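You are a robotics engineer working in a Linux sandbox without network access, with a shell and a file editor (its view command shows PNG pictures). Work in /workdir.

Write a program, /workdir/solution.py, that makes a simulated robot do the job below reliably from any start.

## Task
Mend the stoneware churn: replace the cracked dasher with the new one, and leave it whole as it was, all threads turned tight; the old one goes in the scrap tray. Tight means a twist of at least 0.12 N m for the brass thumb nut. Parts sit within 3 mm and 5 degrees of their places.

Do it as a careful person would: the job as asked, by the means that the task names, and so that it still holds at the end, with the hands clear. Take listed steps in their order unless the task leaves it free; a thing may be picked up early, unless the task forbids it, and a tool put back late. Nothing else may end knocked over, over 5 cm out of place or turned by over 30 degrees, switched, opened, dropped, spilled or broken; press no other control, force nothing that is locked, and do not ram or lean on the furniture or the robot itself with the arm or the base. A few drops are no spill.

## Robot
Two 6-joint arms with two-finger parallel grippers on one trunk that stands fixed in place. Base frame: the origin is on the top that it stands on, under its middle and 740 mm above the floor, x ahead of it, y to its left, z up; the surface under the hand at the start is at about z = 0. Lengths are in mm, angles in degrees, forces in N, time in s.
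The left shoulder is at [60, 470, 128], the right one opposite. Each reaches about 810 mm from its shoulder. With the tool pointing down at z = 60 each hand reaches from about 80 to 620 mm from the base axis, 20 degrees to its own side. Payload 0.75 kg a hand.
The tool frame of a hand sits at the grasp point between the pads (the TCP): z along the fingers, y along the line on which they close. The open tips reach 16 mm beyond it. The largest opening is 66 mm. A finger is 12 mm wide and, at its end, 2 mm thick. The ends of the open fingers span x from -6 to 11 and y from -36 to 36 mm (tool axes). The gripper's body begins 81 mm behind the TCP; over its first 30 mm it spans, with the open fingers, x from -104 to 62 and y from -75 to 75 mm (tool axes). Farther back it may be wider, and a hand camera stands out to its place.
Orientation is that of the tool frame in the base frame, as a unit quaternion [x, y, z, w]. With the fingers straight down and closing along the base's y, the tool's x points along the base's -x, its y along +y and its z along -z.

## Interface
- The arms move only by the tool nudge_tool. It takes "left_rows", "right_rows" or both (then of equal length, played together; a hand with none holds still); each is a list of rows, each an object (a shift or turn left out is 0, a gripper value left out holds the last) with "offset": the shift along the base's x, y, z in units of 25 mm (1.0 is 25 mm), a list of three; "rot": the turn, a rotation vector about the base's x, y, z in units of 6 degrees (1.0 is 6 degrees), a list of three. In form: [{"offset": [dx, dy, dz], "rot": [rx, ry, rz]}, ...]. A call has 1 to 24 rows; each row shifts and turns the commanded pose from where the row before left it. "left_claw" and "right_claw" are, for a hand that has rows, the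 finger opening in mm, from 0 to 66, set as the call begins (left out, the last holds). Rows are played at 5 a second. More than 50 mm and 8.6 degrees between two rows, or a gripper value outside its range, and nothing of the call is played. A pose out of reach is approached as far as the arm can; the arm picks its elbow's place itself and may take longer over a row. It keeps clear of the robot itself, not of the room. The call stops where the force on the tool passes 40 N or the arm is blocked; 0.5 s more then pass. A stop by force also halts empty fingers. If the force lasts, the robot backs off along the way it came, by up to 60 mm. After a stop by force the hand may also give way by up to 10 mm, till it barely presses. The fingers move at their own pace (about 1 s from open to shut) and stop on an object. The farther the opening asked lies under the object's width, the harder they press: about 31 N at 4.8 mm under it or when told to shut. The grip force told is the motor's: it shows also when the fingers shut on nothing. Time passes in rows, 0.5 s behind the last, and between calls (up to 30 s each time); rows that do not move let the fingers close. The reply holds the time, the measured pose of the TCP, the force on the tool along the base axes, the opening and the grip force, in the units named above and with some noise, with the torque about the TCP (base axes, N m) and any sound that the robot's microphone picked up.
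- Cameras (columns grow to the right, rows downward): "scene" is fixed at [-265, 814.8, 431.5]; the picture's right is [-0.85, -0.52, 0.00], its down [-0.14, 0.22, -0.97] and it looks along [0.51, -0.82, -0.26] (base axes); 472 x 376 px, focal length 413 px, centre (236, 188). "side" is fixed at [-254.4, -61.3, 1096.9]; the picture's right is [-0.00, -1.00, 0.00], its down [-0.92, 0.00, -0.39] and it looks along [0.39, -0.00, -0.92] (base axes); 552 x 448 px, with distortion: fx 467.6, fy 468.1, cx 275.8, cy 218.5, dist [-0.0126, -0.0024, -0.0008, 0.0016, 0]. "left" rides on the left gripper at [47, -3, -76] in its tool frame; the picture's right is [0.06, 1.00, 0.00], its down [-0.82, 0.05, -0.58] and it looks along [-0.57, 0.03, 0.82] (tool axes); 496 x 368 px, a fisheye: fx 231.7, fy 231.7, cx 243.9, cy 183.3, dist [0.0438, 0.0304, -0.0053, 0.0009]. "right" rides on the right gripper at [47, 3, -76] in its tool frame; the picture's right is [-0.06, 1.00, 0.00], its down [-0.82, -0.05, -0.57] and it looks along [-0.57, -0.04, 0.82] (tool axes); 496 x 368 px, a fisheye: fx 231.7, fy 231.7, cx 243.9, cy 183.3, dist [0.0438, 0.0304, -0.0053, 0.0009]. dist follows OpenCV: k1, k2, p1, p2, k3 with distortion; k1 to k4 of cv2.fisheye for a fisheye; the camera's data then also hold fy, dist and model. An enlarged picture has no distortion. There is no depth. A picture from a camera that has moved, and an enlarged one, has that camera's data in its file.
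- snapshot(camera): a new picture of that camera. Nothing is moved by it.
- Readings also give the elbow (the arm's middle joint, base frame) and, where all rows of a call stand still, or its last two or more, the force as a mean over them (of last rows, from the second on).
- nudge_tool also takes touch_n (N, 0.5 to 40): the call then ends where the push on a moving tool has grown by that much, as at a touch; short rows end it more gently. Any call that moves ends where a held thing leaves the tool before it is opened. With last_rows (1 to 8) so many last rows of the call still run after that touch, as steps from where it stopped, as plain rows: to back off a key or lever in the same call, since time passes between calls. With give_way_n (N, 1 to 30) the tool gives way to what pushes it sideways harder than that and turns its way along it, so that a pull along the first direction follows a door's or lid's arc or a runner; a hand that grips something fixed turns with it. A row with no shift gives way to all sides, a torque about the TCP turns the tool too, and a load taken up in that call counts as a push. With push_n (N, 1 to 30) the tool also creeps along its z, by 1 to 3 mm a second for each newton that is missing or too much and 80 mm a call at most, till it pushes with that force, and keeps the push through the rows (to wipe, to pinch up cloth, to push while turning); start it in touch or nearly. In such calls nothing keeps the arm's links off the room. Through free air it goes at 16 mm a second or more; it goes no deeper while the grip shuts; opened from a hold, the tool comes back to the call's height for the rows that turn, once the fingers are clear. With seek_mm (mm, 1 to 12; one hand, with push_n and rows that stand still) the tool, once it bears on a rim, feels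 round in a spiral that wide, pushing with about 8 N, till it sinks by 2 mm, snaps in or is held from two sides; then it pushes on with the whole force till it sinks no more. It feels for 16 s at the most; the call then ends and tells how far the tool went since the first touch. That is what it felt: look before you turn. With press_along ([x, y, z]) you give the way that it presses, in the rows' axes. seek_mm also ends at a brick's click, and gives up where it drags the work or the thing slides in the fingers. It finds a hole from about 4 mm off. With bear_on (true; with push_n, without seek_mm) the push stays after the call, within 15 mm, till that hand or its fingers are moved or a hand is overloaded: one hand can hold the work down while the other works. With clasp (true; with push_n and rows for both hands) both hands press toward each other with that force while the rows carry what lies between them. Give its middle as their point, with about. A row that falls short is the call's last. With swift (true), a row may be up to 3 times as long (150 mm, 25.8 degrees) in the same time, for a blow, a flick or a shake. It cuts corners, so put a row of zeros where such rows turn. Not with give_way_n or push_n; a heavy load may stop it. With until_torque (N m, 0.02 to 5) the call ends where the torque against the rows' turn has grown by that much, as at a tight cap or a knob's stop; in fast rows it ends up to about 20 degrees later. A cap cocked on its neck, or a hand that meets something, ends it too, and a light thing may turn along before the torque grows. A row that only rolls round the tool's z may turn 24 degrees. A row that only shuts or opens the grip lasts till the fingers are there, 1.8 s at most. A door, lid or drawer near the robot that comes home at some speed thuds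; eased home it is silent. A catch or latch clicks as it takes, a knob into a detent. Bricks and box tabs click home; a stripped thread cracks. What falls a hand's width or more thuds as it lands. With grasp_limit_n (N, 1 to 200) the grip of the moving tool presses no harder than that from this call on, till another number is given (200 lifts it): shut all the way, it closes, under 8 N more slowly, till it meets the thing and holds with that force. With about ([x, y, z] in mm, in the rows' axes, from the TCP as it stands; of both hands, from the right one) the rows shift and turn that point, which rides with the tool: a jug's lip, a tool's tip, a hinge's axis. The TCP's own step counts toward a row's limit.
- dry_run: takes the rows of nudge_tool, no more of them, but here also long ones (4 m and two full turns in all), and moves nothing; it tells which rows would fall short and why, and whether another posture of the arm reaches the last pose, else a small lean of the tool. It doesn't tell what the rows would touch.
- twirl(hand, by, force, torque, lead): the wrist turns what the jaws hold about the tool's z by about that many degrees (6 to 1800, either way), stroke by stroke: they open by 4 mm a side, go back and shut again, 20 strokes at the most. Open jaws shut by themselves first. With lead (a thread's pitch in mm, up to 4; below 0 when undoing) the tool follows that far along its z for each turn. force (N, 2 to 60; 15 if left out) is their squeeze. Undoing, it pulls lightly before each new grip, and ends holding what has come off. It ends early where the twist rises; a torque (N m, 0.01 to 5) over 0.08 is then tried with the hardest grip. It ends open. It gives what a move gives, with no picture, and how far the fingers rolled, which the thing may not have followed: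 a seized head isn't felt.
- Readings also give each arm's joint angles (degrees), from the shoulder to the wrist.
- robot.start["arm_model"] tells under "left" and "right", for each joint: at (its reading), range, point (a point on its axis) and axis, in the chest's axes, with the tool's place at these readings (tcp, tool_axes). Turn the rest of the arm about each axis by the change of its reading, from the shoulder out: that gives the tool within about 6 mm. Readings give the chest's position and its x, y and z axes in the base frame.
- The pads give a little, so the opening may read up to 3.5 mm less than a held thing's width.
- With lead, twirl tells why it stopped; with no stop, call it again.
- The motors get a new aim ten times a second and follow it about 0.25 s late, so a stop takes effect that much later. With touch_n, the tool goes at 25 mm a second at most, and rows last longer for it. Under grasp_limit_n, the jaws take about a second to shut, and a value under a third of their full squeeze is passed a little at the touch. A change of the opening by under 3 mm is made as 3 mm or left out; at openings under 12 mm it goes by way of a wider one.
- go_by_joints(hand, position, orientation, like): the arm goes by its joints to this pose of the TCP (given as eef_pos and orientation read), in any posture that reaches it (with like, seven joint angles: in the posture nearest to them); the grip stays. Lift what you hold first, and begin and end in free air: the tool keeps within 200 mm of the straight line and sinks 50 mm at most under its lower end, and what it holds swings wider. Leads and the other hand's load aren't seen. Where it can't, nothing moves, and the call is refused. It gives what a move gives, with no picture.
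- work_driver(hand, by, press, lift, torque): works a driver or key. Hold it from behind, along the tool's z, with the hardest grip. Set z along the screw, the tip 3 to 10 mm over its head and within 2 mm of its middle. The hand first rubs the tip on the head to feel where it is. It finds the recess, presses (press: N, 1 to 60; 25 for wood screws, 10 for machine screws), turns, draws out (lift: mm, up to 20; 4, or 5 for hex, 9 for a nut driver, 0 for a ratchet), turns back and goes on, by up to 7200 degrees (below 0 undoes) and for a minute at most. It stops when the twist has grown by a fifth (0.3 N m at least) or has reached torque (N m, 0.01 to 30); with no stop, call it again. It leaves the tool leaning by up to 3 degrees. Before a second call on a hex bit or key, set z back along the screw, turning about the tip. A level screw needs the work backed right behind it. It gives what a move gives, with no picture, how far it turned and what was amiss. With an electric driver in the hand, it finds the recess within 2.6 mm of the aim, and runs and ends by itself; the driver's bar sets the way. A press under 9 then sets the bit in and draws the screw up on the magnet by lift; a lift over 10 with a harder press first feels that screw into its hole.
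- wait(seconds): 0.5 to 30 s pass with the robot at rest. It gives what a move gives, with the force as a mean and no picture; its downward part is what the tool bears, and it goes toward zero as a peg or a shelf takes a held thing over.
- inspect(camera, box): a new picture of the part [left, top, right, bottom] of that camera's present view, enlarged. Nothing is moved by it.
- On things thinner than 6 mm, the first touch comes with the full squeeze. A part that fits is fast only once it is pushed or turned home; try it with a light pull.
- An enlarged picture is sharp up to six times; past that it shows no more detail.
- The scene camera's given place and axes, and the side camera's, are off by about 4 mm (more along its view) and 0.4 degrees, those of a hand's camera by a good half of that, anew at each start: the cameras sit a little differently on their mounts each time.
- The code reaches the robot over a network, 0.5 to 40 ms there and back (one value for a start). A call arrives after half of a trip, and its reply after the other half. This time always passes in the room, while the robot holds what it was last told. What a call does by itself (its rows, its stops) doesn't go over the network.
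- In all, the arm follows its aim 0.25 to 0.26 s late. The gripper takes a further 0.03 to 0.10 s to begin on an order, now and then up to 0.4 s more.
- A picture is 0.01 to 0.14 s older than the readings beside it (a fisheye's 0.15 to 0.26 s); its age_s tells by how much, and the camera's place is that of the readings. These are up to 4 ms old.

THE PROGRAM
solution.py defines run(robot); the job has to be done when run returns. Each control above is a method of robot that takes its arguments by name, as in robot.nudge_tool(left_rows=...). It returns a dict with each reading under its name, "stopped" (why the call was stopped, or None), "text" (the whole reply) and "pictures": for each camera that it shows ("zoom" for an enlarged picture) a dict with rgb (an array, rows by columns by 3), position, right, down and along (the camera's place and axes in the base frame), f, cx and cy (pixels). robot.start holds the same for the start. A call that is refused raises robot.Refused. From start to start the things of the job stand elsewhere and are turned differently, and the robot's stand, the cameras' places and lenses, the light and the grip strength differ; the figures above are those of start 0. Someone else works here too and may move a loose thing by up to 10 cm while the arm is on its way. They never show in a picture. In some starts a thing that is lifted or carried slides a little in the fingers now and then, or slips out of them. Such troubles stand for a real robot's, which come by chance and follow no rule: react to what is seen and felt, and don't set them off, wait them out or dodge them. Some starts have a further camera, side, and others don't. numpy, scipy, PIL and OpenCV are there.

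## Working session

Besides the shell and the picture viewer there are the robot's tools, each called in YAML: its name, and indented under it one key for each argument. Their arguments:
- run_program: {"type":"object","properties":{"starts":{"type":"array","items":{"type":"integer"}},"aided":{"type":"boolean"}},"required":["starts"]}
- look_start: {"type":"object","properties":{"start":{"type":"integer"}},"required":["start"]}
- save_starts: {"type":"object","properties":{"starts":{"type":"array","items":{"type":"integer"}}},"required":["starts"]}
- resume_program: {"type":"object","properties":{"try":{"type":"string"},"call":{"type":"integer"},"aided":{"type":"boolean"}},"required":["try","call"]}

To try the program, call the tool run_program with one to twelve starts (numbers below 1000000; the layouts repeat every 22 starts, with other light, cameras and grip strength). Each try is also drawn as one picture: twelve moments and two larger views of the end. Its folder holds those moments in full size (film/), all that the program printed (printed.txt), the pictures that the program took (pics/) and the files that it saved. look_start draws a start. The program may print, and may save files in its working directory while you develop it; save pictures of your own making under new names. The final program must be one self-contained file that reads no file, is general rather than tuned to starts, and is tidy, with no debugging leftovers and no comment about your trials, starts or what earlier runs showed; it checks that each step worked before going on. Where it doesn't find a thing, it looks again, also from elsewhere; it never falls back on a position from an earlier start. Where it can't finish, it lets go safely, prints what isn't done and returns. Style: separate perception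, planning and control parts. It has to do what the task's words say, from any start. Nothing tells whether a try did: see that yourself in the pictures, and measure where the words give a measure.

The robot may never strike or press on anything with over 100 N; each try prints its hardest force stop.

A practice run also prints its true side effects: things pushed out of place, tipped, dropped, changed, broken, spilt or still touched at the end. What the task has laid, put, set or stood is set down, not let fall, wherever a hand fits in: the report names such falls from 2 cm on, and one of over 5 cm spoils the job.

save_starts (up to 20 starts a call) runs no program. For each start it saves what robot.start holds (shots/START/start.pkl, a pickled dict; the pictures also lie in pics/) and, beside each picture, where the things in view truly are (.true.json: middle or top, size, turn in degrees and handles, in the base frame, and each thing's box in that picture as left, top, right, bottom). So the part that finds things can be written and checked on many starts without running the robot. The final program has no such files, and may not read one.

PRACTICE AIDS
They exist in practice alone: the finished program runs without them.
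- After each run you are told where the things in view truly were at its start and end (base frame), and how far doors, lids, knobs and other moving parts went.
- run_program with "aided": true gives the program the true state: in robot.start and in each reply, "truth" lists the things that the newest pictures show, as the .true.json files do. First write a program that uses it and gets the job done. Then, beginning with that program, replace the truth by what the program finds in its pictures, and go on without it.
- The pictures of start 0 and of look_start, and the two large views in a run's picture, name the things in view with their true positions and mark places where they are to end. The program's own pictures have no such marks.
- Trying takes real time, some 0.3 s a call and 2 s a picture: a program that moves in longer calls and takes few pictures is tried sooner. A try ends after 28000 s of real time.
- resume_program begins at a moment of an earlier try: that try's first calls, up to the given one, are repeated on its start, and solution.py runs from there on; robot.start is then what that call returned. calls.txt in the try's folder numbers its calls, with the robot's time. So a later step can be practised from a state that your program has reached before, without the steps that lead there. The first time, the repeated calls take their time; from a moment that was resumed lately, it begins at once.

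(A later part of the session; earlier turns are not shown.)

```bash
cd /workdir/dev; cat src/70_job.py
```

```text
# ============================================================================
# Control: the job
# ============================================================================

class Job:
    STROKE = 300.0   # of the wrist on the nut
    PITCH = 1.0      # of its thread
    THREAD = 6.0     # the height by which the nut rises till it is free
    TIGHT = 0.25     # N m; well over what is asked, since friction blurs the reading
    ASIDE = 0.3      # of the wrist's axis from what it turns
    PLAY = 6.0       # of the crank on the hexagon
    BELOW = {"lid": "new dasher", "crank": "new dasher", "nut": "crank"}   # the part that each is lined up with
    TRIES = 6        # of each step

    def __init__(self, robot):
        self.scene = Scene(World(robot.start))
        self.planner = Planner(self.scene)
        self.arms = {hand: Arm(robot, self.scene, self.planner, hand) for hand in HANDS}
        self.troubles = (Trouble, robot.Refused)
        self.active = None
        self.missing = {}    # things that have to be found again, and where they were
        self.home_yaw = {}   # of the parts on the churn, as they were
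        self.undone = 0.0    # the height by which the strokes have raised the nut

    def use(self, hand):
        """Give one arm the table: the other goes aside."""
        if self.active not in (None, hand):
            self.arms[self.active].travel(self.planner.station(self.active), claw=66)
        self.active = hand
        return self.arms.get(hand)

    def churn_arm(self):
        return self.use(self.planner.nearest_hand(self.scene.pose("churn")))

    # ---- looking ----

    def look_round(self):
        """Pictures of the whole table, from both hands."""
        sights = []
        for hand in sorted(HANDS, key=lambda hand: hand != self.active):
            for station in ((65, 400), (105, 220, -10), (55, 220, -10), ()):
                self.use(hand).travel(self.planner.station(hand, *station), claw=66)
                sights.append(self.arms[hand].sight())
        return sights

    def survey(self):
        """Find all things, and learn the errors of both arms on the churn."""
        scene = self.scene
        for hand, arm in self.arms.items():
            arm.travel(self.planner.station(hand), claw=66)
        sights = self.look_round()
        scene.map_table(sights)
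        for name in ("old dasher", "lid", "crank", "nut"):
            scene.ride(name, "churn", upright(z=KINDS[name].seat), loose=False)
        sights += self.search("churn", scene.propose(sights, "churn", 4))
        sights += self.search("churn", [scene.pose("churn")], next(hand for hand in HANDS if hand != self.active))
        scene.map_table(sights)
        for place in scene.propose(sights, "leaflet", 1):
            scene.stand("leaflet", place, 5)
        self.search("tray", scene.propose(sights, "tray", 3))
        self.search("new dasher", scene.propose(sights, "new dasher", 4))

    def search(self, name, places, hand=None):
        """Look for a thing from above at some likely places, and from beside them; the likeliest come first."""
        sights = []
        for k, side in sorted(product(range(len(places)), (0, 1, -1)), key=lambda view: view[0] + 0.9 * abs(view[1])):
            arm = self.use(hand or self.planner.nearest_hand(places[k]))
            shift = side * (190 if self.scene.held(arm.hand) else 90)
            arm.travel(self.planner.overlook(arm.hand, places[k], shift), claw=66)
            sights.append(arm.sight())
            if (self.scene.find if hand else self.scene.spot)(sights[-1], name):
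                self.missing.pop(name, None)
                return sights
        raise Trouble(f"the {name} isn't to be seen")

    def check(self, arm, name):
        """Look at a standing thing from where the hand is. If it was moved, the plan is void."""
        before, sight = self.scene.pose(name), arm.sight()
        if not self.scene.spot(sight, name):
            self.missing[name] = before
            raise Trouble(f"the {name} doesn't show where it was")
        if norm((self.scene.pose(name) - before)[:2, 3]) > 25:
            raise Trouble(f"the {name} has moved")
        return sight

    def regard(self, arm, name, near, claw=None):
        """Go to a good view of a standing thing, near a pose, and check it."""
        arm.travel(self.planner.viewpoint(Sight(arm.hand, arm.reading, claw or arm.opening, arm.lens), name, near), claw)
        return self.check(arm, name)

    def gauge(self, arm, name, sight=None):
        """Measure how a part sits on the churn or in the hand."""
        if self.scene.carrier(name) == arm.hand:
            self.feel(arm, name)
        if not self.scene.measure(sight or arm.sight(name), name):
            raise Trouble(f"the {name} doesn't show where it should")
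        return self.scene.riding[name][1]

    @staticmethod
    def feel(arm, name):
        if not arm.holds(name):
            raise Trouble(f"the fingers don't hold the {name}")

    def get_to_know_churn(self):
        """Close looks with the hand turned three ways tell the churn, its parts and the wrist apart."""
        arm = self.churn_arm()
        for roll, height in ((70, 215), (0, 205), (-70, 205)):
            churn = self.scene.pose("churn")
            arm.travel(frame(apply(churn, height * UP), hand_axes(self.planner.inward(arm.hand, churn) + roll)), claw=50)
            sight = self.check(arm, "churn")
            for name in ("crank", "lid", "nut"):
                self.home_yaw[name] = yaw_of(self.gauge(arm, name, sight))
        self.home_yaw["new dasher"] = self.home_yaw["crank"]
        self.scene.ride("old dasher", "churn", upright(z=KINDS["old dasher"].seat, yaw=self.home_yaw["crank"]), loose=False)

    # ---- taking and leaving ----

    def take_hold(self, arm, name, grasp):
        """Close the fingers on a part, with the hand turned as in a planned grasp."""
        scene, kind = self.scene, KINDS[name]
        seated, planned = scene.carrier(name) == "churn", scene.pose(name)

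        def goal():
            T = scene.pose(name)
            turned = upright(yaw=yaw_of(T) - yaw_of(planned) if name == "crank" else 0)
            return frame(apply(T, kind.grip * UP)) @ turned @ frame(-apply(planned, kind.grip * UP)) @ grasp

        stroke = Stroke(arm, grasp[:3, 2])
        if seated:
            self.regard(arm, "churn", backed(grasp, 55), kind.opening)
            if norm(log6(inv(arm.pose) @ backed(goal(), 55))) > 20:
                arm.travel(backed(goal(), 55))
                scene.observe(arm.sight(), "churn")
            if not kind.top:
                self.gauge(arm, name)
        else:
            arm.travel(backed(goal(), 70), kind.opening)
            self.check(arm, name)
            stroke.run(goal(), 25, tolerance=32)
            arm.pause()
            self.check(arm, name)
        if not stroke.run(goal(), 25) and stroke.gap(goal()) > 3:
            raise Trouble(f"the fingers didn't get down round the {name}")
        stroke.line_up(goal(), 1.0 if name == "nut" else 1.6)
        arm.relax(claw=0)
        self.feel(arm, name)

    def lift(self, arm, name):
        """Raise the part that the fingers have closed on, until it is free."""
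        scene, kind, start = self.scene, KINDS[name], arm.pose
        height = kind.entry + 14 - scene.riding[name][1][2, 3] if name in scene.riding else 45
        stroke = Stroke(arm, UP)
        if not stroke.run(raised(start, height), 4, 7, height - 5):
            raise Trouble(f"the {name} doesn't come off")
        scene.ride(name, arm.hand, inv(start) @ scene.pose(name))
        if not stroke.run(raised(start, height + 20), 22, 10, 20):
            raise Trouble(f"the {name} catches on its way up")
        arm.pause()
        self.gauge(arm, name)

    def let_go(self, arm, name):
        arm.relax()
        arm.move(backed(arm.pose, 60), before=3, after=2, claw=KINDS[name].opening)

    def placing(self, arm, name, place, support):
        options = self.planner.placings(arm.hand, name, self.scene.riding[name][1], place, support)
        if not options:
            raise Trouble(f"the hand can't bring the {name} to its place")
        return options[0][1]

    def set_down(self, arm, name, place, support):
        """Stand the held part on the table or in the tray."""
        scene = self.scene
        if support == "tray":
            self.regard(arm, "tray", raised(self.placing(arm, name, place, support), 130))
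            place = raised(scene.pose("tray"), TRAY_FLOOR)
        goal = self.placing(arm, name, place, support)
        arm.travel(raised(goal, 50))
        place = goal @ scene.riding[name][1]
        self.feel(arm, name)
        scene.measure(arm.sight(name), name)
        goal = place @ inv(scene.riding[name][1])
        stroke = Stroke(arm, -UP)
        if not stroke.run(goal, 25, tolerance=9):
            raise Trouble(f"something is under the {name}")
        stroke.run(raised(goal, -5), 3, 3)
        self.feel(arm, name)
        left_at = scene.pose(name)
        scene.stand(name, upright(*left_at[:2, 3], place[2, 3], yaw_of(left_at)), 2)
        self.let_go(arm, name)
        self.check(arm, name)

    def seat_pose(self, name):
        """Where a part belongs, lined up with what it goes over."""
        scene, kind = self.scene, KINDS[name]
        churn = scene.pose("churn")
        place = churn @ upright(z=kind.seat, yaw=self.home_yaw.get(name, 0))
        if name in self.BELOW:
            below = nearest_turn(scene.pose(self.BELOW[name]), place, 180)
            middle = apply(below, (KINDS["crank"].seat - KINDS[self.BELOW[name]].seat) * UP)
            place = upright(*middle[:2], place[2, 3], yaw_of(below if name == "crank" else place))
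        return upright(*place[:3, 3], yaw_of(place))

    def rest(self, name):
        """How far above its seat a part is left."""
        return self.THREAD if name == "nut" else 0.0

    def fit_on(self, arm, name):
        """Lower the held part over the rod until it is on its seat; the nut only until it sits on the thread."""
        scene, kind = self.scene, KINDS[name]
        entry, hover = kind.entry - kind.seat, ROD_TOP + 14 - kind.seat
        rest = self.rest(name)
        goal = self.placing(arm, name, self.seat_pose(name), "churn")
        turned = upright(yaw=yaw_of(inv(self.seat_pose(name)) @ goal @ scene.riding[name][1]))

        def aim():
            offset = scene.riding[name][1]
            return nearest_turn(self.seat_pose(name) @ turned, goal @ offset, kind.period) @ inv(offset)

        self.regard(arm, "churn", raised(goal, hover + 10))
        if name in self.BELOW:
            scene.measure(arm.sight(self.BELOW[name]), self.BELOW[name])
        arm.travel(raised(aim(), hover))
        self.gauge(arm, name)
        scene.observe(arm.sight(), "churn")
        goal = aim()
        stroke = Stroke(arm, -UP, scene.riding[name][1][:3, 3])
        stroke.run(raised(goal, entry + 4), 5)
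        stroke.line_up(goal, 0.4 if name in ("crank", "nut") else 0.7)
        twist = 4 if name == "crank" else 0
        if (stroke.work_in(raised(goal, max(entry - 33, rest + 2)), 3, twist)
                and stroke.work_in(raised(goal, max(rest + 2, 6)), 16, twist)):
            stroke.run(raised(goal, rest - 4), 3, 3)
        self.feel(arm, name)
        if stroke.gap(goal) > rest + 3:
            raise Trouble(f"the {name} didn't go down to its seat")
        left_at = inv(scene.pose("churn")) @ scene.pose(name)
        scene.ride(name, "churn", upright(*apply(inv(scene.pose("churn")), self.seat_pose(name)[:3, 3] + rest * UP), yaw_of(left_at)))
        scene.world.loosen("churn", [1.5, 1.5, 0, 0, 0, 1])
        self.let_go(arm, name)
        self.check(arm, "churn")
        self.gauge(arm, name)

    def target(self, name, where):
        if where == "churn":
            return self.seat_pose(name), where
        if where == "tray":
            return raised(self.scene.pose("tray"), TRAY_FLOOR), where
        return self.planner.parking(name, self.planner.nearest_hand(self.scene.pose("churn"))), None

    def arrived(self, name, where):
        scene = self.scene
        if where == "churn":
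            return scene.seated(name, self.rest(name))
        return name in scene.standing and (where == "table" or scene.in_tray(scene.pose(name)))

    def bring(self, name, where):
        """Bring a part to the churn, the tray or the table, if need be by way of a place between the hands."""
        for _ in range(4):
            if self.arrived(name, where):
                return
            hand, grasp, (place, support) = self.planner.next_leg(name, self.target(name, where))
            arm = self.use(hand)
            if grasp is not None:
                self.take_hold(arm, name, grasp)
                self.lift(arm, name)
            if support == "churn":
                self.fit_on(arm, name)
            else:
                self.set_down(arm, name, place, support)
        raise Trouble(f"the {name} didn't get to the {where}")

    # ---- turning ----

    def over_nut(self, arm, roll):
        nut = self.scene.pose("nut")
        return KINDS["nut"].grasp(nut, hand_axes(self.planner.inward(arm.hand, nut) + roll), self.ASIDE)

    def turn_nut(self, arm, angle, **options):
        """Turn the held nut, following its thread. Tells whether the wrist went all the way."""
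        start = polar(arm.link, arm.reading)[3]
        ran = arm.roll(angle, rise=self.PITCH * angle / 360, **options)
        height = self.scene.height("nut") + self.PITCH * (polar(arm.link, arm.reading)[3] - start) / 360
        middle = self.scene.riding["nut"][1][:2, 3]
        self.scene.ride("nut", "churn", upright(*middle, KINDS["nut"].seat + np.clip(height, 0, self.THREAD)))
        if height < 1.5:
            self.scene.loose.add("crank")
        self.feel(arm, "nut")
        return ran

    def regrip_nut(self, arm, roll):
        """Let go of the nut, turn the wrist back, look, and take it again."""
        arm.roll(roll - polar(arm.link, arm.reading)[3], before=2, after=1, claw=KINDS["nut"].opening)
        self.scene.world.loosen("churn", [0.7, 0.7, 0, 0, 0, 1])
        self.gauge(arm, "nut", self.check(arm, "churn"))
        Stroke(arm, -UP).line_up(self.over_nut(arm, roll), 1.0, 1.5)
        arm.relax(claw=0)
        self.feel(arm, "nut")

    def undo_nut(self):
        """Turn the nut till it has been seen near the end of its thread, and one stroke more; then lift it."""
        if not self.scene.seated("nut", self.THREAD):
            return
        arm = self.churn_arm()
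        self.take_hold(arm, "nut", self.over_nut(arm, -self.STROKE / 2))
        for _ in range(14):
            last = self.scene.height("nut") > self.THREAD - 1.2
            self.turn_nut(arm, self.STROKE)
            self.undone += self.PITCH * self.STROKE / 360
            if last and self.undone > self.THREAD + 0.5:
                self.lift(arm, "nut")
                return
            self.regrip_nut(arm, -self.STROKE / 2)
        raise Trouble("the nut doesn't come up its thread")

    def wind_up(self, arm):
        """Turn the nut on by degrees. Tells whether it then bears the full twist."""
        for _ in range(12):
            arm.pause()
            if arm.torque[2] > self.TIGHT:
                return True
            if polar(arm.link, arm.reading)[3] < -162:
                break
            arm.roll(-2.5)
        return False

    def tighten_nut(self):
        self.bring("nut", "churn")
        arm = self.churn_arm()
        self.take_hold(arm, "nut", self.over_nut(arm, self.STROKE / 2))
        for _ in range(16):
            ran = self.turn_nut(arm, -self.STROKE, step=22 if self.scene.height("nut") > 2.2 else 8, until_torque=0.12)
            if not ran and self.wind_up(arm):
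                break
            self.regrip_nut(arm, self.STROKE / 2)
        else:
            raise Trouble("the nut doesn't get tight")
        self.let_go(arm, "nut")
        self.check(arm, "churn")
        self.gauge(arm, "nut")
        if not self.scene.seated("nut"):
            raise Trouble("the nut is stuck above its seat")

    def turn_crank_home(self):
        """Turn the crank to where it pointed; going a little past leaves the dasher in line with it."""
        self.bring("crank", "churn")
        for _ in range(4):
            off = wrap(self.home_yaw["crank"] - yaw_of(self.scene.riding["crank"][1]))
            if abs(off) < 2.5:
                return
            arm, crank = self.churn_arm(), self.scene.pose("crank")
            angle = off + np.sign(off) * self.PLAY
            grasps = [(cost + (polar(arm.link, T)[3] + angle) ** 2 / 9000, T)
                      for cost, T in self.planner.grasps(arm.hand, "crank", crank, "churn", 0)
                      if abs(polar(arm.link, T)[3] + angle) < 163]
            if not grasps:
                raise Trouble("the hand can't turn the crank")
            self.take_hold(arm, "crank", KINDS["crank"].grasp(crank, min(grasps, key=first)[1][:3, :3], self.ASIDE))
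            arm.roll(angle, step=8)
            arm.roll(off - angle)
            for name in ("crank", "new dasher"):
                offset = self.scene.riding[name][1]
                self.scene.ride(name, "churn", upright(yaw=self.home_yaw["crank"] - yaw_of(offset)) @ offset)
            self.let_go(arm, "crank")
            self.check(arm, "churn")
            self.gauge(arm, "crank")
        raise Trouble("the crank doesn't point where it did")

    def look_over(self):
        """See that the crank still points the right way and that all parts are on their seats."""
        arm = self.churn_arm()
        self.regard(arm, "churn", backed(self.over_nut(arm, 0), 55), 50)
        self.gauge(arm, "crank")
        self.turn_crank_home()
        for name in ("lid", "crank", "nut"):
            self.gauge(arm, name)
            if not self.scene.seated(name):
                raise Trouble(f"the {name} isn't on its seat")

    # ---- after trouble ----

    def attempt(self, step, part=None):
        """Do a step; after trouble draw back, find what is amiss, and take it up again. Tells whether it was done."""
        for count in range(self.TRIES):
            try:
                if count:
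                    self.recover(part)
                step()
                return True
            except self.troubles as trouble:
                print(f"Setback: {trouble}.")
        return False

    def recover(self, part):
        if self.active:
            self.withdraw(self.arms[self.active])
        for name in dict.fromkeys([*self.missing, *filter(None, [part])]):
            self.locate(name)

    def withdraw(self, arm):
        """Draw the hand back from its work. A part that it still holds is kept."""
        scene, name = self.scene, self.scene.held(arm.hand)
        arm.reset_order()
        if name and arm.holds(name):
            T = scene.pose(name)
            rise = (ROD_TOP + 20 if scene.over_churn(T) else 50) - T[2, 3]
            arm.relax()
            if not Stroke(arm, UP).work_in(raised(arm.pose, rise), 12):
                raise Trouble(f"the {name} is stuck")
            return
        if name:
            self.missing[name] = scene.pose(name)
            scene.forget(name)
        arm.relax(claw=min(arm.opening + 16, 66) if arm.shut else None)
        if arm.pose[2, 3] < 240:
            Stroke(arm, -arm.pose[:3, 2]).run(backed(arm.pose, 70), 25, 12, 10)

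    def locate(self, name):
        """Find a thing afresh: in the hand, on the churn, near where it was, or anywhere on the table."""
        scene = self.scene
        if scene.carrier(name) in HANDS:
            if not scene.measure(self.arms[scene.carrier(name)].sight(name), name):
                self.bring(name, "table")
            return
        last = self.missing[name] if name in self.missing else self.missing.setdefault(name, scene.pose(name))
        if KINDS[name].seat and scene.over_churn(last) and self.find_on_churn(name):
            del self.missing[name]
            return
        try:
            self.search(name, [last])
        except Trouble:
            self.search(name, scene.propose(self.look_round(), name, 3))

    def find_on_churn(self, name):
        """Look at the churn from above, with the hand turned three ways, for a part that may have fallen on it."""
        scene, arm = self.scene, self.churn_arm()
        for roll in (0, 70, -70):
            scene.forget(name)
            churn = scene.pose("churn")
            above = frame(apply(churn, 215 * UP), hand_axes(self.planner.inward(arm.hand, churn) + roll))
            sight = self.regard(arm, "churn", above, 66)
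            if scene.find_on_churn(sight, name) and scene.measure(arm.sight(name), name):
                return True
        scene.forget(name)
        return False

    def finish(self):
        """Set down whatever is still held, and take the hands clear."""
        for hand, arm in self.arms.items():
            name = self.scene.held(hand)
            if hand == self.active and (name or arm.pose[2, 3] < 200):
                self.withdraw(arm)
            if name and arm.holds(name):
                self.bring(name, "table")
        self.use(None)


def run(robot):
    job = Job(robot)

    def moving(name, where):
        return f"bring the {name} to the {where}", partial(job.bring, name, where), name

    steps = [
        ("find the things", job.survey, None),
        ("measure the churn", job.get_to_know_churn, None),
        ("undo the nut", job.undo_nut, "nut"),
        moving("nut", "table"), moving("crank", "table"), moving("lid", "table"), moving("old dasher", "tray"),
        moving("new dasher", "churn"), moving("lid", "churn"),
        ("put the crank back as it was", job.turn_crank_home, "crank"),
        ("put the nut on and tighten it", job.tighten_nut, "nut"),
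        ("look the churn over", job.look_over, None)]
    while steps and job.attempt(*steps[0][1:]):
        del steps[0]
    left = [text for text, _, _ in steps] + ["take the hands clear"] * (not job.attempt(job.finish))
    print(f"Not done: {'; '.join(left)}." if left else "The churn is mended.")
```

```bash
cd /workdir/dev; cat src/10_geometry.py src/25_parts.py src/30_estimate.py
```

```text
"""Replace the cracked dasher of the stoneware churn.

Lengths are in mm and angles in degrees; a pose is a 4 x 4 matrix.
"""
from dataclasses import dataclass
from functools import partial
from itertools import product
from typing import NamedTuple

import cv2
import numpy as np
from scipy.spatial.transform import Rotation

HANDS = ("left", "right")
UP = np.array([0.0, 0.0, 1.0])


class Trouble(Exception):
    """A step that did not work."""


# ============================================================================
# Geometry
# ============================================================================

def frame(place=(0, 0, 0), axes=np.eye(3)):
    T = np.eye(4)
    T[:3, :3], T[:3, 3] = axes, place
    return T


def turn(rotation_vector):
    return cv2.Rodrigues(np.radians(np.asarray(rotation_vector, float)))[0]


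def turn_of(axes):
    return Rotation.from_matrix(axes).as_rotvec(degrees=True)


def upright(x=0.0, y=0.0, z=0.0, yaw=0.0):
    return frame((x, y, z), turn((0, 0, yaw)))


def raised(T, height):
    return upright(z=height) @ T


def inv(T):
    return frame(-T[:3, :3].T @ T[:3, 3], T[:3, :3].T)


def apply(T, points):
    return np.asarray(points, float) @ T[:3, :3].T + T[:3, 3]


def exp6(change):
    return frame(change[:3], turn(change[3:]))


def log6(T):
    return np.r_[T[:3, 3], turn_of(T[:3, :3])]


def norm(v):
    return np.linalg.norm(v, axis=-1)


def unit(v):
    v = np.asarray(v, float)
    return v / (norm(v)[..., None] + 1e-12)


def limited(v, length):
    return v * min(1, length / (norm(v) + 1e-12))


def wrap(angle, period=360.0):
    return (angle + period / 2) % period - period / 2


def bearing(v):
    return np.degrees(np.arctan2(v[1], v[0]))


def yaw_of(T):
    return bearing(T[:2, 0])


def tilt_of(T):
    return np.degrees(np.arccos(np.clip(T[2, 2], -1, 1)))


def nearest_turn(T, like, period):
    """Of the poses that look the same as T, the one most like another."""
    yaw = yaw_of(inv(T) @ like)
    return T @ upright(yaw=yaw - wrap(yaw, period) if period else yaw)


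def pairs(items):
    return zip(items, items[1:])


def ring(radius, count, phase=0.0):
    angles = np.radians(phase + np.arange(count) * 360.0 / count)
    return radius * np.c_[np.cos(angles), np.sin(angles)]


def hexagon(across_flats):
    return ring(across_flats / np.sqrt(3), 6, 30)


def at_height(points, z):
    return np.c_[points, np.full(len(points), z)]


def covariance(*deviations):
    return np.diag(np.square(np.hstack(deviations).astype(float)))


def turning_about(point, doubt):
    """The covariance of a pose, from one whose turns are about some point of the body."""
    lever = np.eye(6)
    lever[:3, 3:] = np.radians(np.cross(np.eye(3), point))
    return lever @ doubt @ lever.T


def rect(x0, x1, y0, y1):
    return np.array([(x0, y0), (x1, y0), (x1, y1), (x0, y1)], float)
# ============================================================================
# Perception: what the things look like. Each has its origin on its axis, at its foot.
# ============================================================================

def fingers(opening):
    shape = Shape()
    for side in (-1, 1):
        inner, root = opening / 2, opening / 2 + 3.5
        tip = [(x, side * y, 16) for x, y in rect(-1.85, 8.2, inner, inner + 1.6)]
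        knuckle = [(x, side * y, -20) for x, y in rect(-14.8, 15.2, root, root + 14.4)]
        shape.wedge(tip, knuckle, [6, 1, 6, 0], [16, 0, 16, 0])
    return shape


def finger_shadow(opening):
    """The fingers with a margin, as things that hide others."""
    shape = Shape()
    for side in (-1, 1):
        inner = opening / 2 - 1.5
        tip = [(x, side * y, 17.5) for x, y in rect(-3.5, 9.5, inner, inner + 5)]
        shape.wedge(tip, [(x, side * y, -60) for x, y in rect(-31, 25, inner, inner + 38)])
        shape.prism(rect(-25, 22, *sorted(side * (inner + np.array([22, 75])))), -75, -38, along=0, up=0)
    return shape


def crock_shape():
    """The board, the crock, and the rod in it with its stud. The board counts most, since it alone shows the turn."""
    shape = Shape().lathe([(0, 15), (65.3, 15), (65.3, 105), (63.5, 106), (58, 106), (57, 105), (57, 25)],
                          count=60, rungs=0, weights=[0, 1, 1, 1, 1])
    shape.solids = []
    for k in range(12):
        shape.add(Shape().prism(rect(57.5, 62.5, -15.4, 15.4), 15, 104.5, along=0, up=0), upright(yaw=30 * k))
    shape.prism(rect(-90, 90, -80, 80), 0, 15.1, along=24, up=0, top=2, bottom=0)
    shape.lathe([(0, 30), (4, 30), (4, 141.6), (3, 142)], count=12, rungs=8, weights=[0, 1])
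    return shape.lathe([(0, 142), (3, 142), (3, 152), (2.1, 153), (0, 153)], count=12, rungs=6, weights=[0, 1, 1])


def dasher_shaft(lower_rungs):
    """Its lower end can't be made out in the dark of the crock."""
    return (Shape().lathe([(0, 0), (10, 0), (10, 62)], rungs=lower_rungs, weights=[0])
            .lathe([(0, 62), (10, 62), (10, 99), (8, 99)], count=24, rungs=3, weights=[0, 1])
            .prism(hexagon(17), 99, 111, along=5, bottom=0).lathe([(9, 111), (4.5, 111), (4.5, 100)], count=16))


def dasher_shape():
    shape = dasher_shaft(5)
    for k in range(4):
        shape.add(Shape().prism(rect(10, 50, -2.5, 2.5), 0, 60, along=[6, 1, 6, 0], up=[0, 6, 6, 0]), upright(yaw=90 * k))
    return shape


def lid_shape():
    return (Shape().lathe([(0, 6), (66, 6), (66, 14.9), (62.9, 17.9), (23, 17.9)], count=72, rungs=0)
            .lathe([(30, 17.9), (23, 17.9), (23, 27), (22, 28), (12, 28), (12, 0)], count=32, rungs=0, weights=[0.5, 1, 1, 1]))


def crank_shape():
    return (Shape().lathe([(0, 0), (17, 0), (17, 12), (8, 12)], count=36, rungs=3).hole(hexagon(18), 12)
            .prism(rect(14, 65.5, -6.7, 6.7), 0.8, 7.2, along=[8, 2, 8, 0], up=0)
            .lathe([(0, 8.4), (8.9, 8.4), (8.9, 40), (7.4, 42), (0, 42)], at=(56, 0), count=16, rungs=5, weights=[0.5, 1, 1]))


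def nut_shape():
    return (Shape().lathe([(0, 0), (13.1, 0), (13.1, 11)], count=24, rungs=2, weights=[0.2])
            .lathe([(12.58, 0), (12.58, 12), (3.36, 12), (3.36, 0)], count=40, rungs=0, weights=[1, 0.5]))


def tray_shape():
    """Only its outside shows reliably, since it is of bright metal."""
    shape = Shape().prism(rect(-85, 85, -75, 75), 1, 35, along=14, up=0, bottom=0.3)
    shape.solids = []
    for k, (out, side) in enumerate([(85, 75), (75, 85)] * 2):
        shape.add(Shape().prism(rect(out - 3, out, -side, side), 1, 35, along=0, up=0), upright(yaw=90 * k))
    return shape


def leaflet_shape():
    near, far = ([(x, -97, 0), (x, -1, 265), (x, 1, 265), (x, 97, 0)] for x in (-210, 210))
    return Shape().wedge(near, far, [16, 0, 16, 0], [30, 30, 0, 30]).wedge(far, near, [16, 0, 16, 0])


def robot_shape():
    """The mast, and the feet of both arms."""
    shape = Shape().lathe([(0, 0), (48, 0), (48, 70)], rungs=0)
    shape.wedge(at_height(rect(-35, 30, -28, 28), 60), at_height(rect(-230, -150, -28, 28), 600))
    for y in (-470, 470):
        shape.lathe([(0, 0), (105, 0), (105, 25)], at=(60, y), rungs=0).lathe([(0, 0), (65, 0), (65, 150)], at=(60, y), rungs=0)
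        shape.prism(rect(-140, 60, y - 55, y + 55), 0, 80, along=0, up=0)
    return shape


def patch(outline, z, inner=0.0):
    """Points that fill an outline round the origin."""
    return at_height(np.vstack([outline * share for share in np.linspace(inner, 1, 4)]), z)


def border(x, y):
    """Points along a rectangle of these half sizes."""
    corners = rect(-x, x, -y, y)
    return np.vstack([a + spread(12) * (b - a) for a, b in zip(corners, np.roll(corners, -1, 0))])


@dataclass(eq=False)
class Kind:
    shape: Shape
    half: tuple           # half its length and width; a width of 0 stands for a circle
    period: float         # the turn after which it looks about the same; 0 if round
    marks: list           # colours, and level patches of points where they show
    seat: float = 0.0     # height of its foot in the churn
    entry: float = 0.0    # height of its foot where it begins to go over what holds it there
    play: tuple = ()      # how far it may be off there: sideways, in height and in tilt
    grip: float = 0.0     # height over its foot at which the fingers work on it
    depth: float = 0.0    # how far that place lies beyond the TCP
    width: float = 0.0    # between the fingers
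    opening: float = 0.0
    top: Shape = None     # what shows of it in the churn, if not all
    thin: bool = False    # whether its marks are narrower than a cell of the map

    def grasp(self, T, axes, aside=2.0):
        """The tool pose with these axes that has the part between its pads, a little aside, where they are wider."""
        return frame(apply(T, self.grip * UP), axes) @ frame((-aside, 0, -self.depth))

    @property
    def radius(self):
        return norm(self.half)

    def distance(self, T, points):
        """How far points on the table lie from the footprint."""
        local = (points - T[:2, 3]) @ T[:2, :2]
        return norm(np.maximum(np.abs(local) - self.half, 0)) if self.half[1] else norm(local) - self.radius


ROD_TOP = 153.0
TRAY_FLOOR = 4.0


def dasher_kind():
    cross = np.vstack([ring(r, 4) for r in range(15, 50, 5)])
    marks = [("not green", at_height(points, z)) for points, z in ((cross, 10), (cross, 55), (ring(4, 4), 80), (ring(4, 4), 105))]
    return Kind(dasher_shape(), (51, 0), 90, marks + [("green", at_height(ring(62, 24), 0))],
                seat=30, entry=ROD_TOP, play=(1.2, 0.4, 0.3), grip=86, width=20, opening=42,
                top=dasher_shaft(0), thin=True)


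KINDS = {
    "churn": Kind(crock_shape(), (90, 80), 180, [
        ("wood", patch(border(85, 75), 15, 0.9)), ("not green", patch(ring(60, 24), 106)),
        ("green", at_height(border(100, 90), 0))], grip=145),
    "tray": Kind(tray_shape(), (85, 75), 180, [
        ("grey", patch(border(72, 62), 4)), ("not green", patch(border(80, 70), 35, 0.9)),
        ("green", at_height(border(95, 85), 0))]),
    "leaflet": Kind(leaflet_shape(), (210, 97), 180, [
        *[("not green", patch(border(203, 92 - 0.36 * z), z, 0.7)) for z in (0, 100, 200)],
        ("green", at_height(border(222, 109), 0))]),
    "new dasher": dasher_kind(),
    "old dasher": dasher_kind(),
    "lid": Kind(lid_shape(), (66, 0), 0, [("wood", patch(ring(60, 24), 18)), ("green", at_height(ring(76, 24), 0))],
                seat=100, entry=ROD_TOP, play=(1.5, 0.7, 0.5), grip=24, depth=12.5, width=46, opening=64),
    "crank": Kind(crank_shape(), (66, 0), 360, [
        ("red", patch(ring(14, 12), 12, 0.8)), ("red", at_height(np.c_[np.arange(20, 46, 3), np.zeros(9)], 7)),
        ("green", at_height(border(52, 26) + (25, 0), 0))],
        seat=129, entry=141, play=(1.2, 1, 3), grip=7, depth=13, width=34, opening=50),
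    "nut": Kind(nut_shape(), (14, 0), 0, [("wood", patch(ring(9, 8), 12, 0.5)), ("green", at_height(ring(24, 16), 0))],
                seat=142, entry=ROD_TOP, play=(1.2, 1.5, 1), grip=7, depth=12, width=26, opening=40),
}
ROBOT = robot_shape()
# ============================================================================
# Perception: where the hands and the things truly are
# ============================================================================

class Linkage:
    """The joints of one arm, found in closed form from the pose of its tool."""

    def __init__(self, start, hand):
        model = start["arm_model"][hand]
        chest = frame(start["chest position"], np.array(start["chest axes"], float).T)
        points = apply(chest, list(model["point"]) + [model["tcp"]])
        self.shoulder = points[1]
        self.upper, self.fore, self.hand = norm(np.diff(points[1::2], axis=0))

    def wrist(self, T):
        return T[:3, 3] - self.hand * T[:3, 2]

    def joints(self, T):
        """A point on each joint's axis, and the axes."""
        wrist = self.wrist(T)
        span = wrist - self.shoulder
        length = min(norm(span), self.upper + self.fore - 1)
        across = unit(np.cross(UP, span))
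        along = (length ** 2 + self.upper ** 2 - self.fore ** 2) / (2 * length)
        elbow = self.shoulder + along * unit(span) + np.sqrt(self.upper ** 2 - along ** 2) * np.cross(unit(span), across)
        fore = unit(wrist - elbow)
        return ([self.shoulder, self.shoulder, elbow, wrist, wrist, wrist],
                [UP, across, across, fore, unit(np.cross(fore, T[:3, 2])), T[:3, 2]])

    def angles(self, T):
        """The angles of the joints, each from some zero."""
        points, (_, across, _, fore, hinge, along) = self.joints(T)
        upper = points[2] - points[1]
        turns = (((0, 1, 0), across, UP), (UP, upper, across), (upper, fore, across),
                 (across, hinge, fore), (fore, along, hinge), (hinge, T[:3, 1], along))
        return np.degrees([np.arctan2(np.cross(a, b) @ axis, np.dot(a, b)) for a, b, axis in turns])

    def slack(self, T):
        """The middle and half the width of the range by which an order may lead each joint without moving it."""
        out = norm((self.wrist(T) - self.shoulder)[:2])
        return np.array([[0, (185 - out) / 220, -0.25, 0, 0, 0], [0.25, 0.2 + out / 420, 0.45, 0.3, 0.4, 0]])

    def stretch(self, T):
        """The share of the arm's length that a pose needs. The sag takes up some of it."""
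        return norm(self.wrist(T) - self.shoulder + 18 * UP) / (self.upper + self.fore)

    def strain(self, T):
        """How awkward a pose is for the arm; infinite if it is out of range."""
        span, stretch = self.wrist(T) - self.shoulder, self.stretch(T)
        if stretch > 0.985 or norm(span) < 190 or norm(span[:2]) < 125:
            return np.inf
        _, (_, across, _, fore, hinge, along) = self.joints(T)
        pitch, twist, roll = np.degrees(np.arccos(np.clip([fore @ along, across @ hinge, hinge @ T[:3, 1]], -1, 1)))
        if not 24 < pitch < 120 or twist > 75 or roll > 163:
            return np.inf
        return max(stretch - 0.9, 0) * 12 + twist / 60 + (roll / 180) ** 2

    def bent(self, T, offsets):
        """Where the tool is if the joints are off their readings by these angles."""
        result = np.eye(4)
        for point, axis, offset in zip(*self.joints(T), offsets):
            axes = turn(axis * offset)
            result = result @ frame(point - axes @ point, axes)
        return result @ T


class World:
    """A Kalman filter over the errors of both arms and the poses of the things that stand about.

    Each arm has six joint offsets, a shift of its readings, and the pose of its camera on the tool.
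    Each thing has a pose. All are kept as changes to a reference.
    """
    ARM_DOUBT = [1.5, 1.5, 1.5, 2.0, 2.0, 4.0, 1.0, 1.0, 1.0]
    MOUNT_DOUBT = [0.25, 0.25, 0.4, 0.1, 0.1, 0.1]

    def __init__(self, start):
        self.links = {hand: Linkage(start, hand) for hand in HANDS}
        self.state, self.doubt = np.zeros(0), np.zeros((0, 0))
        self.slots, self.reference = {}, {}
        self.postures = {}   # of the arms, at their last pictures

    def enter(self, name, reference, deviations):
        """Add an entry to the filter, or begin it anew."""
        if name not in self.slots:
            self.slots[name] = np.arange(len(deviations)) + len(self.state)
            self.state = np.pad(self.state, (0, len(deviations)))
            self.doubt = np.pad(self.doubt, (0, len(deviations)))
        slot = self.slots[name]
        self.reference[name], self.state[slot] = reference, 0
        self.doubt[slot, :] = self.doubt[:, slot] = 0
        self.doubt[slot, slot] = np.square(deviations)

    def enter_arm(self, hand, mount):
        self.enter(hand, None, self.ARM_DOUBT)
        self.enter(hand + " camera", mount, self.MOUNT_DOUBT)

    def pose(self, name, state=None):
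        return self.reference[name] @ exp6((self.state if state is None else state)[self.slots[name]])

    def tool(self, hand, reading, state=None):
        """The true pose of a tool whose pose is read."""
        errors = (self.state if state is None else state)[self.slots[hand]]
        return frame(errors[6:]) @ self.links[hand].bent(reading, errors[:6])

    def reading_at(self, hand, goal):
        """The pose that is read when the tool truly is at the goal."""
        reading = goal
        for _ in range(4):
            reading = reading @ inv(self.tool(hand, reading)) @ goal
        return reading

    def camera(self, hand, reading, state=None):
        return self.tool(hand, reading, state) @ self.pose(hand + " camera", state)

    def expect(self, hand, reading, name):
        """The pose of a thing in a hand's camera, and its derivative by the state."""
        def relative(state):
            return inv(self.camera(hand, reading, state)) @ self.pose(name, state)

        T = relative(self.state)
        slopes = np.zeros((6, len(self.state)))
        for i in np.concatenate([self.slots[key] for key in (hand, hand + " camera", name)]):
            state = self.state.copy()
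            state[i] += SMALL_STEP
            slopes[:, i] = log6(inv(T) @ relative(state)) / SMALL_STEP
        return T, slopes

    def loosen(self, name, deviations):
        slot = self.slots[name][:len(deviations)]
        self.doubt[slot, slot] += np.square(deviations)

    def follow_posture(self, hand, reading):
        """The errors of the joints change a little with the posture."""
        angles = self.links[hand].angles(reading)[:5]
        change = norm(wrap(angles - self.postures.get(hand, angles)))
        self.loosen(hand, [0.03 + 0.002 * change] * 6)
        self.postures[hand] = angles

    def learn(self, sight, name, fit):
        """Move towards a fit that was made with a loose guess, unless it can't be true."""
        guess, slopes = self.expect(sight.hand, sight.reading, name)
        change = log6(inv(guess) @ nearest_turn(fit.pose, guess, KINDS[name].period))
        weight = np.linalg.inv(slopes @ self.doubt @ slopes.T + fit.doubt + model_doubt(name, guess))
        plausible = change @ weight @ change < 40
        if plausible:
            self.state = self.state + self.doubt @ slopes.T @ weight @ change
        return plausible

    def observe(self, sight, name, shape, blockers):
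        """Fit a thing where it is expected and, if its outline matches, learn from it."""
        saved = self.state.copy()
        for final in (False, True):
            guess, slopes = self.expect(sight.hand, sight.reading, name)
            doubt = slopes @ self.doubt @ slopes.T + model_doubt(name, guess)
            fit = (sight.view.fit if final else sight.view.fit_in_depth)(shape, guess, doubt, blockers)
            change = log6(inv(guess) @ fit.pose)
            gain = self.doubt @ slopes.T @ np.linalg.inv(doubt)
            self.state = self.state + gain @ change
            if fit.good and (final or norm(change) < 2):
                self.doubt = self.doubt - gain @ (doubt - fit.doubt) @ gain.T
                return fit
        self.state = saved
        return fit


def model_doubt(name, T):
    """What the filter leaves unexplained in a pose: most along the line of sight, and for small things."""
    pivot, size = KINDS[name].grip * UP, np.sqrt(KINDS[name].shape.edges[:, :3].var(0).sum())
    sight = inv(T)[:3, 3] - pivot
    doubt = covariance([0.15] * 3, [0.3 + 3 / size] * 3)
    doubt[:3, :3] += np.outer(sight, sight) * (0.1 / size) ** 2
    return turning_about(pivot, doubt)
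```

```bash
cd /workdir/dev; cat src/40_scene.py
```

```text
# ============================================================================
# Perception: finding the things, and keeping track of them
# ============================================================================

TABLE_GREEN = np.array([0.77, 1.0, 0.58])
CELL = 5.0
GRID = np.stack(np.meshgrid(np.arange(-400, 720, CELL), np.arange(-750, 755, CELL), indexing="ij"), -1)


class Sight(NamedTuple):
    """A picture from a hand's camera, with the readings of that hand."""
    hand: str
    reading: np.ndarray
    opening: float
    view: View


class Scene:
    """Where all things are. A thing stands on the table, and is in the filter, or rides on the churn or in a hand."""

    def __init__(self, world):
        self.world = world
        self.standing = []
        self.riding = {}    # name: carrier, and pose on it
        self.loose = set()  # riders that haven't been measured since they were moved
        self.readings = {}  # the newest of each hand
        self.balance = {}   # for each camera, the gains that take out its colour cast
        self.room = self.table = None

    def pose(self, name):
        if name in HANDS:
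            return self.world.tool(name, self.readings[name])
        if name in self.riding:
            carrier, offset = self.riding[name]
            return self.pose(carrier) @ offset
        return self.world.pose(name)

    def carrier(self, name):
        return self.riding.get(name, (None,))[0]

    def held(self, hand):
        return next((name for name in self.riding if self.carrier(name) == hand), None)

    def names(self):
        return self.standing + [name for name in self.riding if self.carrier(name) in (*HANDS, *self.standing)]

    def forget(self, name):
        self.riding.pop(name, None)
        self.standing = [other for other in self.standing if other != name]

    def stand(self, name, T, doubt):
        """Note a thing as standing level at about this pose."""
        self.forget(name)
        self.standing.append(name)
        spin = doubt if KINDS[name].period else 0.01
        self.world.enter(name, upright(*T[:3, 3], yaw_of(T)), [doubt, doubt, 0.2, 0.1, 0.1, spin])

    def ride(self, name, carrier, offset, loose=True):
        self.forget(name)
        self.riding[name] = (carrier, offset)
        (self.loose.add if loose else self.loose.discard)(name)

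    def shape(self, name):
        """The shape of a thing with those that ride on it; loose ones only hide it."""
        shape = Shape().add(self.carrier(name) == "churn" and KINDS[name].top or KINDS[name].shape)
        for other, (carrier, offset) in self.riding.items():
            if carrier == name and other in self.loose:
                shape.solids += self.shape(other).placed(offset)
            elif carrier == name:
                shape.add(self.shape(other), offset)
        return shape

    def camera(self, sight):
        return self.world.camera(sight.hand, sight.reading)

    def relative(self, sight, name):
        """The pose of a thing in the camera's frame."""
        if self.carrier(name) == sight.hand:
            return inv(self.world.pose(sight.hand + " camera")) @ self.riding[name][1]
        return inv(self.camera(sight)) @ self.pose(name)

    def blockers(self, sight, name):
        """What may hide a thing and its riders, in the camera's frame."""
        solids = finger_shadow(sight.opening).placed(inv(self.world.pose(sight.hand + " camera")))
        for other in self.names():
            if name not in (other, self.carrier(other)):
                solids += KINDS[other].shape.placed(self.relative(sight, other))
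        return solids + ROBOT.placed(inv(self.camera(sight)))

    def showing(self, sight, name):
        """The points of a thing that should show, in the camera's frame, and their share of its outline."""
        T = self.relative(sight, name)
        points, _, _, seen = sight.view.visible(self.shape(name), T, self.blockers(sight, name))
        return apply(T, points), seen

    def observe(self, sight, name):
        """Check a standing thing in a picture; this also refines its pose and the errors of the arm."""
        self.world.follow_posture(sight.hand, sight.reading)
        self.world.loosen(name, [0.3, 0.3, 0, 0, 0, 0.3 * bool(KINDS[name].period)])
        return self.world.observe(sight, name, self.shape(name), self.blockers(sight, name)).good

    def slips(self, name):
        """How a part may be off on its carrier: a covariance, the poses that look nearly alike, and larger slips."""
        kind, (carrier, offset) = KINDS[name], self.riding[name]
        spin = 5 if kind.period else 0.01
        turns = sorted(range(-30, 31, 6), key=abs) if kind.period else [0]
        if carrier == "churn":
            return (covariance(np.repeat(kind.play, (2, 1, 2)), spin), [np.eye(4)],
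                    [upright(z=z, yaw=yaw) for z in (0, -3, 3)[:1 if kind.top else 3] for yaw in turns])
        grip, hinge = frame(kind.grip * UP), offset[1, :3]
        moves = [*product([0], (2, -2, -6, -10), (0, -10, 10)), *product((-5, 5), (0, -5), [0])]
        return (turning_about(kind.grip * UP, covariance(1.5, 1.5, 2, 3, 3, spin)),
                [upright(yaw=yaw) for yaw in (0, 90)[:2 if kind.period == 90 else 1]],
                [grip @ frame(side * np.cross(hinge, UP) + z * UP, turn(swing * hinge)) @ inv(grip) @ upright(yaw=yaw)
                 for side, z, swing in moves for yaw in turns])

    def measure(self, sight, name):
        """Measure how a part sits on the churn or in the hand. Tells whether it shows."""
        shape, T, blockers = self.shape(name), self.relative(sight, name), self.blockers(sight, name)
        doubt, twins, slips = self.slips(name)

        def best(guesses):
            fits = []
            for guess in guesses:
                fits.append(sight.view.fit(shape, guess, doubt, blockers))
                if fits[-1].match > 0.85 and fits[-1].seen > 0.9 * fits[0].seen and len(fits) >= len(twins):
                    break
            return max(fits, key=lambda fit: fit.merit)

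        fit = best(T @ twin for twin in twins)
        if fit.match < 0.8:
            slipped = best(T @ slip for slip in slips).pose
            other = best(slipped @ twin for twin in twins)
            fit = other if other.merit > fit.merit + 0.06 else fit
        if norm(log6(inv(T) @ fit.pose)) > 3:
            fit = best([fit.pose])
        if fit.match > 0.6:
            carrier, offset = self.riding[name]
            self.ride(name, carrier, offset @ inv(T) @ fit.pose, loose=False)
        return fit.match > 0.6

    def colours(self, sight):
        return sight.view.colours(self.balance[sight.hand])

    def bare_table(self, sight, name):
        """A map of where the picture should show the bare table, if it weren't for a thing."""
        cells, bare = GRID[::2, ::2], self.table[::2, ::2].copy()
        points = apply(inv(self.camera(sight)), at_height(cells[bare], 0))
        bare[bare] = ~hidden(points, np.zeros(3), self.blockers(sight, name))
        return cv2.resize(cv2.erode(np.float32(bare), np.ones((3, 3))), GRID.shape[1::-1])

    def evidence(self, sight, layer, z=0.0, bare=None):
        """A layer of the picture, as a map at some height; it may be kept to where the bare table lies behind."""
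        camera = self.camera(sight)
        points = apply(inv(camera), np.dstack([GRID, np.full(GRID.shape[:2], z)]))
        pixels = np.where(points[..., 2:] > 0, sight.view.pixels(points), -9)
        result = cv2.remap(layer, np.float32(pixels), None, cv2.INTER_LINEAR)
        if bare is not None:
            behind = camera[:2, 3] + (GRID - camera[:2, 3]) * camera[2, 3] / max(camera[2, 3] - z, 1)
            result *= cv2.remap(bare, np.float32((behind - GRID[0, 0])[..., ::-1] / CELL), None, cv2.INTER_LINEAR)
        return result

    def map_table(self, sights):
        """Note the table's colour, how far it reaches, and how much bare room there is round each cell of it."""
        for hand in HANDS:
            samples = np.vstack([sight.view.table_colours() for sight in sights if sight.hand == hand])
            self.balance[hand] = TABLE_GREEN / np.median(samples, 0)
        green = np.max([self.evidence(sight, self.colours(sight)["green"]) for sight in sights], 0) > 0.5
        self.room = CELL * cv2.distanceTransform(np.uint8(green), cv2.DIST_L2, 5)
        low, high = np.percentile(GRID[self.room > 30], [0.3, 99.7], axis=0)
        self.table = ((GRID > low - 30) & (GRID < high + 30)).all(-1)

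    def free_room(self, without=()):
        """For each cell, how far it lies from the robot's feet and from the things that stand about."""
        feet = np.abs(GRID) * (0, 1) + np.maximum(GRID, 60) * (1, 0)
        room = np.minimum(norm(GRID) - 48, np.where(GRID[..., 0] > -150, norm(feet - (60, 470)) - 100, 999))
        for name in self.standing:
            if name not in without:
                room = np.minimum(room, KINDS[name].distance(self.pose(name), GRID))
        return room

    def propose(self, sights, name, count):
        """The standing poses at which the colours of the pictures speak most for a thing."""
        kind, layers = KINDS[name], []
        views = [(sight, self.colours(sight), self.bare_table(sight, name)) for sight in sights]
        room = self.table * self.free_room((name, "tray") if name == "old dasher" else (name,))
        for colour, points in kind.marks:
            maps = np.array([self.evidence(sight, colours[colour], points[0, 2], bare) for sight, colours, bare in views])
            if colour == "green":
                layers.append(np.where(np.abs(maps).max(0) > 0.5, 2 * np.maximum(maps.max(0), 0), np.float32(1)))
            else:
                maps = np.array([cv2.dilate(layer, np.ones((3, 3))) for layer in maps]) if kind.thin else maps
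                layers.append(maps.sum(0) / np.maximum(np.abs(maps).sum(0), 1))
        yaws = np.arange(0, max(kind.period, 1), 5 if name == "leaflet" else 10)
        scores = np.array([sum(gather(layer, apply(upright(yaw=yaw), points)) for layer, (_, points) in zip(layers, kind.marks))
                           for yaw in yaws])
        scores[:, room < 0.2 * kind.radius] = 0
        poses = []
        while len(poses) < count and scores.max() > 0.35 * (len(layers) + 1):
            k, i, j = np.unravel_index(scores.argmax(), scores.shape)
            poses.append(upright(*GRID[i, j], 0, yaws[k]))
            similar = np.abs(wrap(yaws - yaws[k], max(kind.period, 1))) < (50 if kind.period == 90 else 30)
            scores[similar[:, None, None] & (norm(GRID - GRID[i, j]) < 0.4 * kind.radius + 10)] = 0
        return poses

    def best_fit(self, sight, name, guesses, doubt):
        """The best of the fits that start from some poses; None if too little shows."""
        shape, blockers, to_camera = self.shape(name), self.blockers(sight, name), inv(self.camera(sight))
        fits = [sight.view.fit(shape, to_camera @ T, doubt, blockers) for T in guesses]
        fits = sorted((fit for fit in fits if fit.seen > 0.35), key=lambda fit: -fit.match)[:6]
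        fits = [sight.view.fit(shape, fit.pose, doubt / 4, blockers) for fit in fits]
        return max((fit for fit in fits if fit.seen > 0.45), key=lambda fit: fit.match, default=None)

    def detect(self, sight, name):
        """The fit of a thing standing anywhere in a picture, or None. Its place is found first, then its turn."""
        period, places, fit = KINDS[name].period, self.propose([sight], name, 3), None
        doubt = covariance(6, 6, 5, 1.7, 1.7, 6 if period else 0.01)
        for step in ({90: 15, 180: 45}.get(period, 360), 15):
            yaws = range(0, {0: 1, 90: 90}.get(period, 360), step)
            fit = self.best_fit(sight, name, [T @ upright(yaw=yaw) for T in places for yaw in yaws], doubt)
            if fit is None:
                return None
            places = [self.camera(sight) @ fit.pose]
        return fit if fit.sure else None

    def find_on_churn(self, sight, name):
        """Search a picture for a part on its seat, or caught above it and askew, and note how it sits."""
        kind, churn = KINDS[name], self.pose("churn")
        heights = [kind.seat] if kind.top else np.arange(kind.seat, ROD_TOP, 6)
        guesses = [churn @ upright(z=z, yaw=yaw) @ frame(axes=turn((0, tilt, 0)))
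                   for z in heights for tilt in (0, 13, 26) if tilt == 0 or z > kind.seat
                   for yaw in range(0, 360, 20 if kind.period else 60 if tilt else 360)]
        self.ride(name, "churn", upright(z=kind.seat))
        fit = self.best_fit(sight, name, guesses, covariance(2.5, 2.5, 3, 5, 5, 7 if kind.period else 0.01))
        if fit is None or not fit.sure:
            self.forget(name)
            return False
        self.ride(name, "churn", inv(churn) @ self.camera(sight) @ fit.pose)
        return True

    def find(self, sight, name):
        """Search a picture for a thing, wherever it stands, and note its pose."""
        fit = self.detect(sight, name)
        if fit is None:
            return False
        T = self.camera(sight) @ fit.pose
        if name in self.standing:
            T = nearest_turn(T, self.pose(name), KINDS[name].period)
        place = upright(*T[:2, 3], TRAY_FLOOR * (name != "tray" and self.in_tray(T)), yaw_of(T))
        if name == "tray":   # its sides are too alike to learn the errors of the arm from it
            self.stand(name, place, 5)
            return True
        self.world.follow_posture(sight.hand, sight.reading)
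        if name not in self.standing or not self.world.learn(sight, name, fit):
            self.stand(name, place, 50)
            self.world.learn(sight, name, fit)
        return self.observe(sight, name)

    def spot(self, sight, name):
        """Look for a standing thing in a picture, first where it was."""
        return name in self.standing and name != "tray" and self.observe(sight, name) or self.find(sight, name)

    def in_tray(self, T):
        return "tray" in self.standing and norm((T - self.pose("tray"))[:2, 3]) < 45

    def over_churn(self, T):
        return norm((T - self.pose("churn"))[:2, 3]) < 80

    def height(self, name):
        """How far a part on the churn is above its seat."""
        return self.riding[name][1][2, 3] - KINDS[name].seat

    def seated(self, name, above=0.0):
        """Whether a part is on the rod, and no higher than this above its seat."""
        if self.carrier(name) != "churn":
            return False
        offset = self.riding[name][1]
        return self.height(name) < above + 2.5 and norm(offset[:2, 3]) < 4.5 and tilt_of(offset) < 10


def gather(layer, points):
    """For each cell of a map, the map's mean over some points round that cell."""
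    cells = np.round(points[:, :2] / CELL).astype(int)
    half = np.abs(cells).max()
    kernel = np.zeros((2 * half + 1,) * 2, np.float32)
    np.add.at(kernel, tuple((cells + half).T), 1 / len(points))
    return cv2.filter2D(layer, -1, kernel, borderType=cv2.BORDER_CONSTANT)
```

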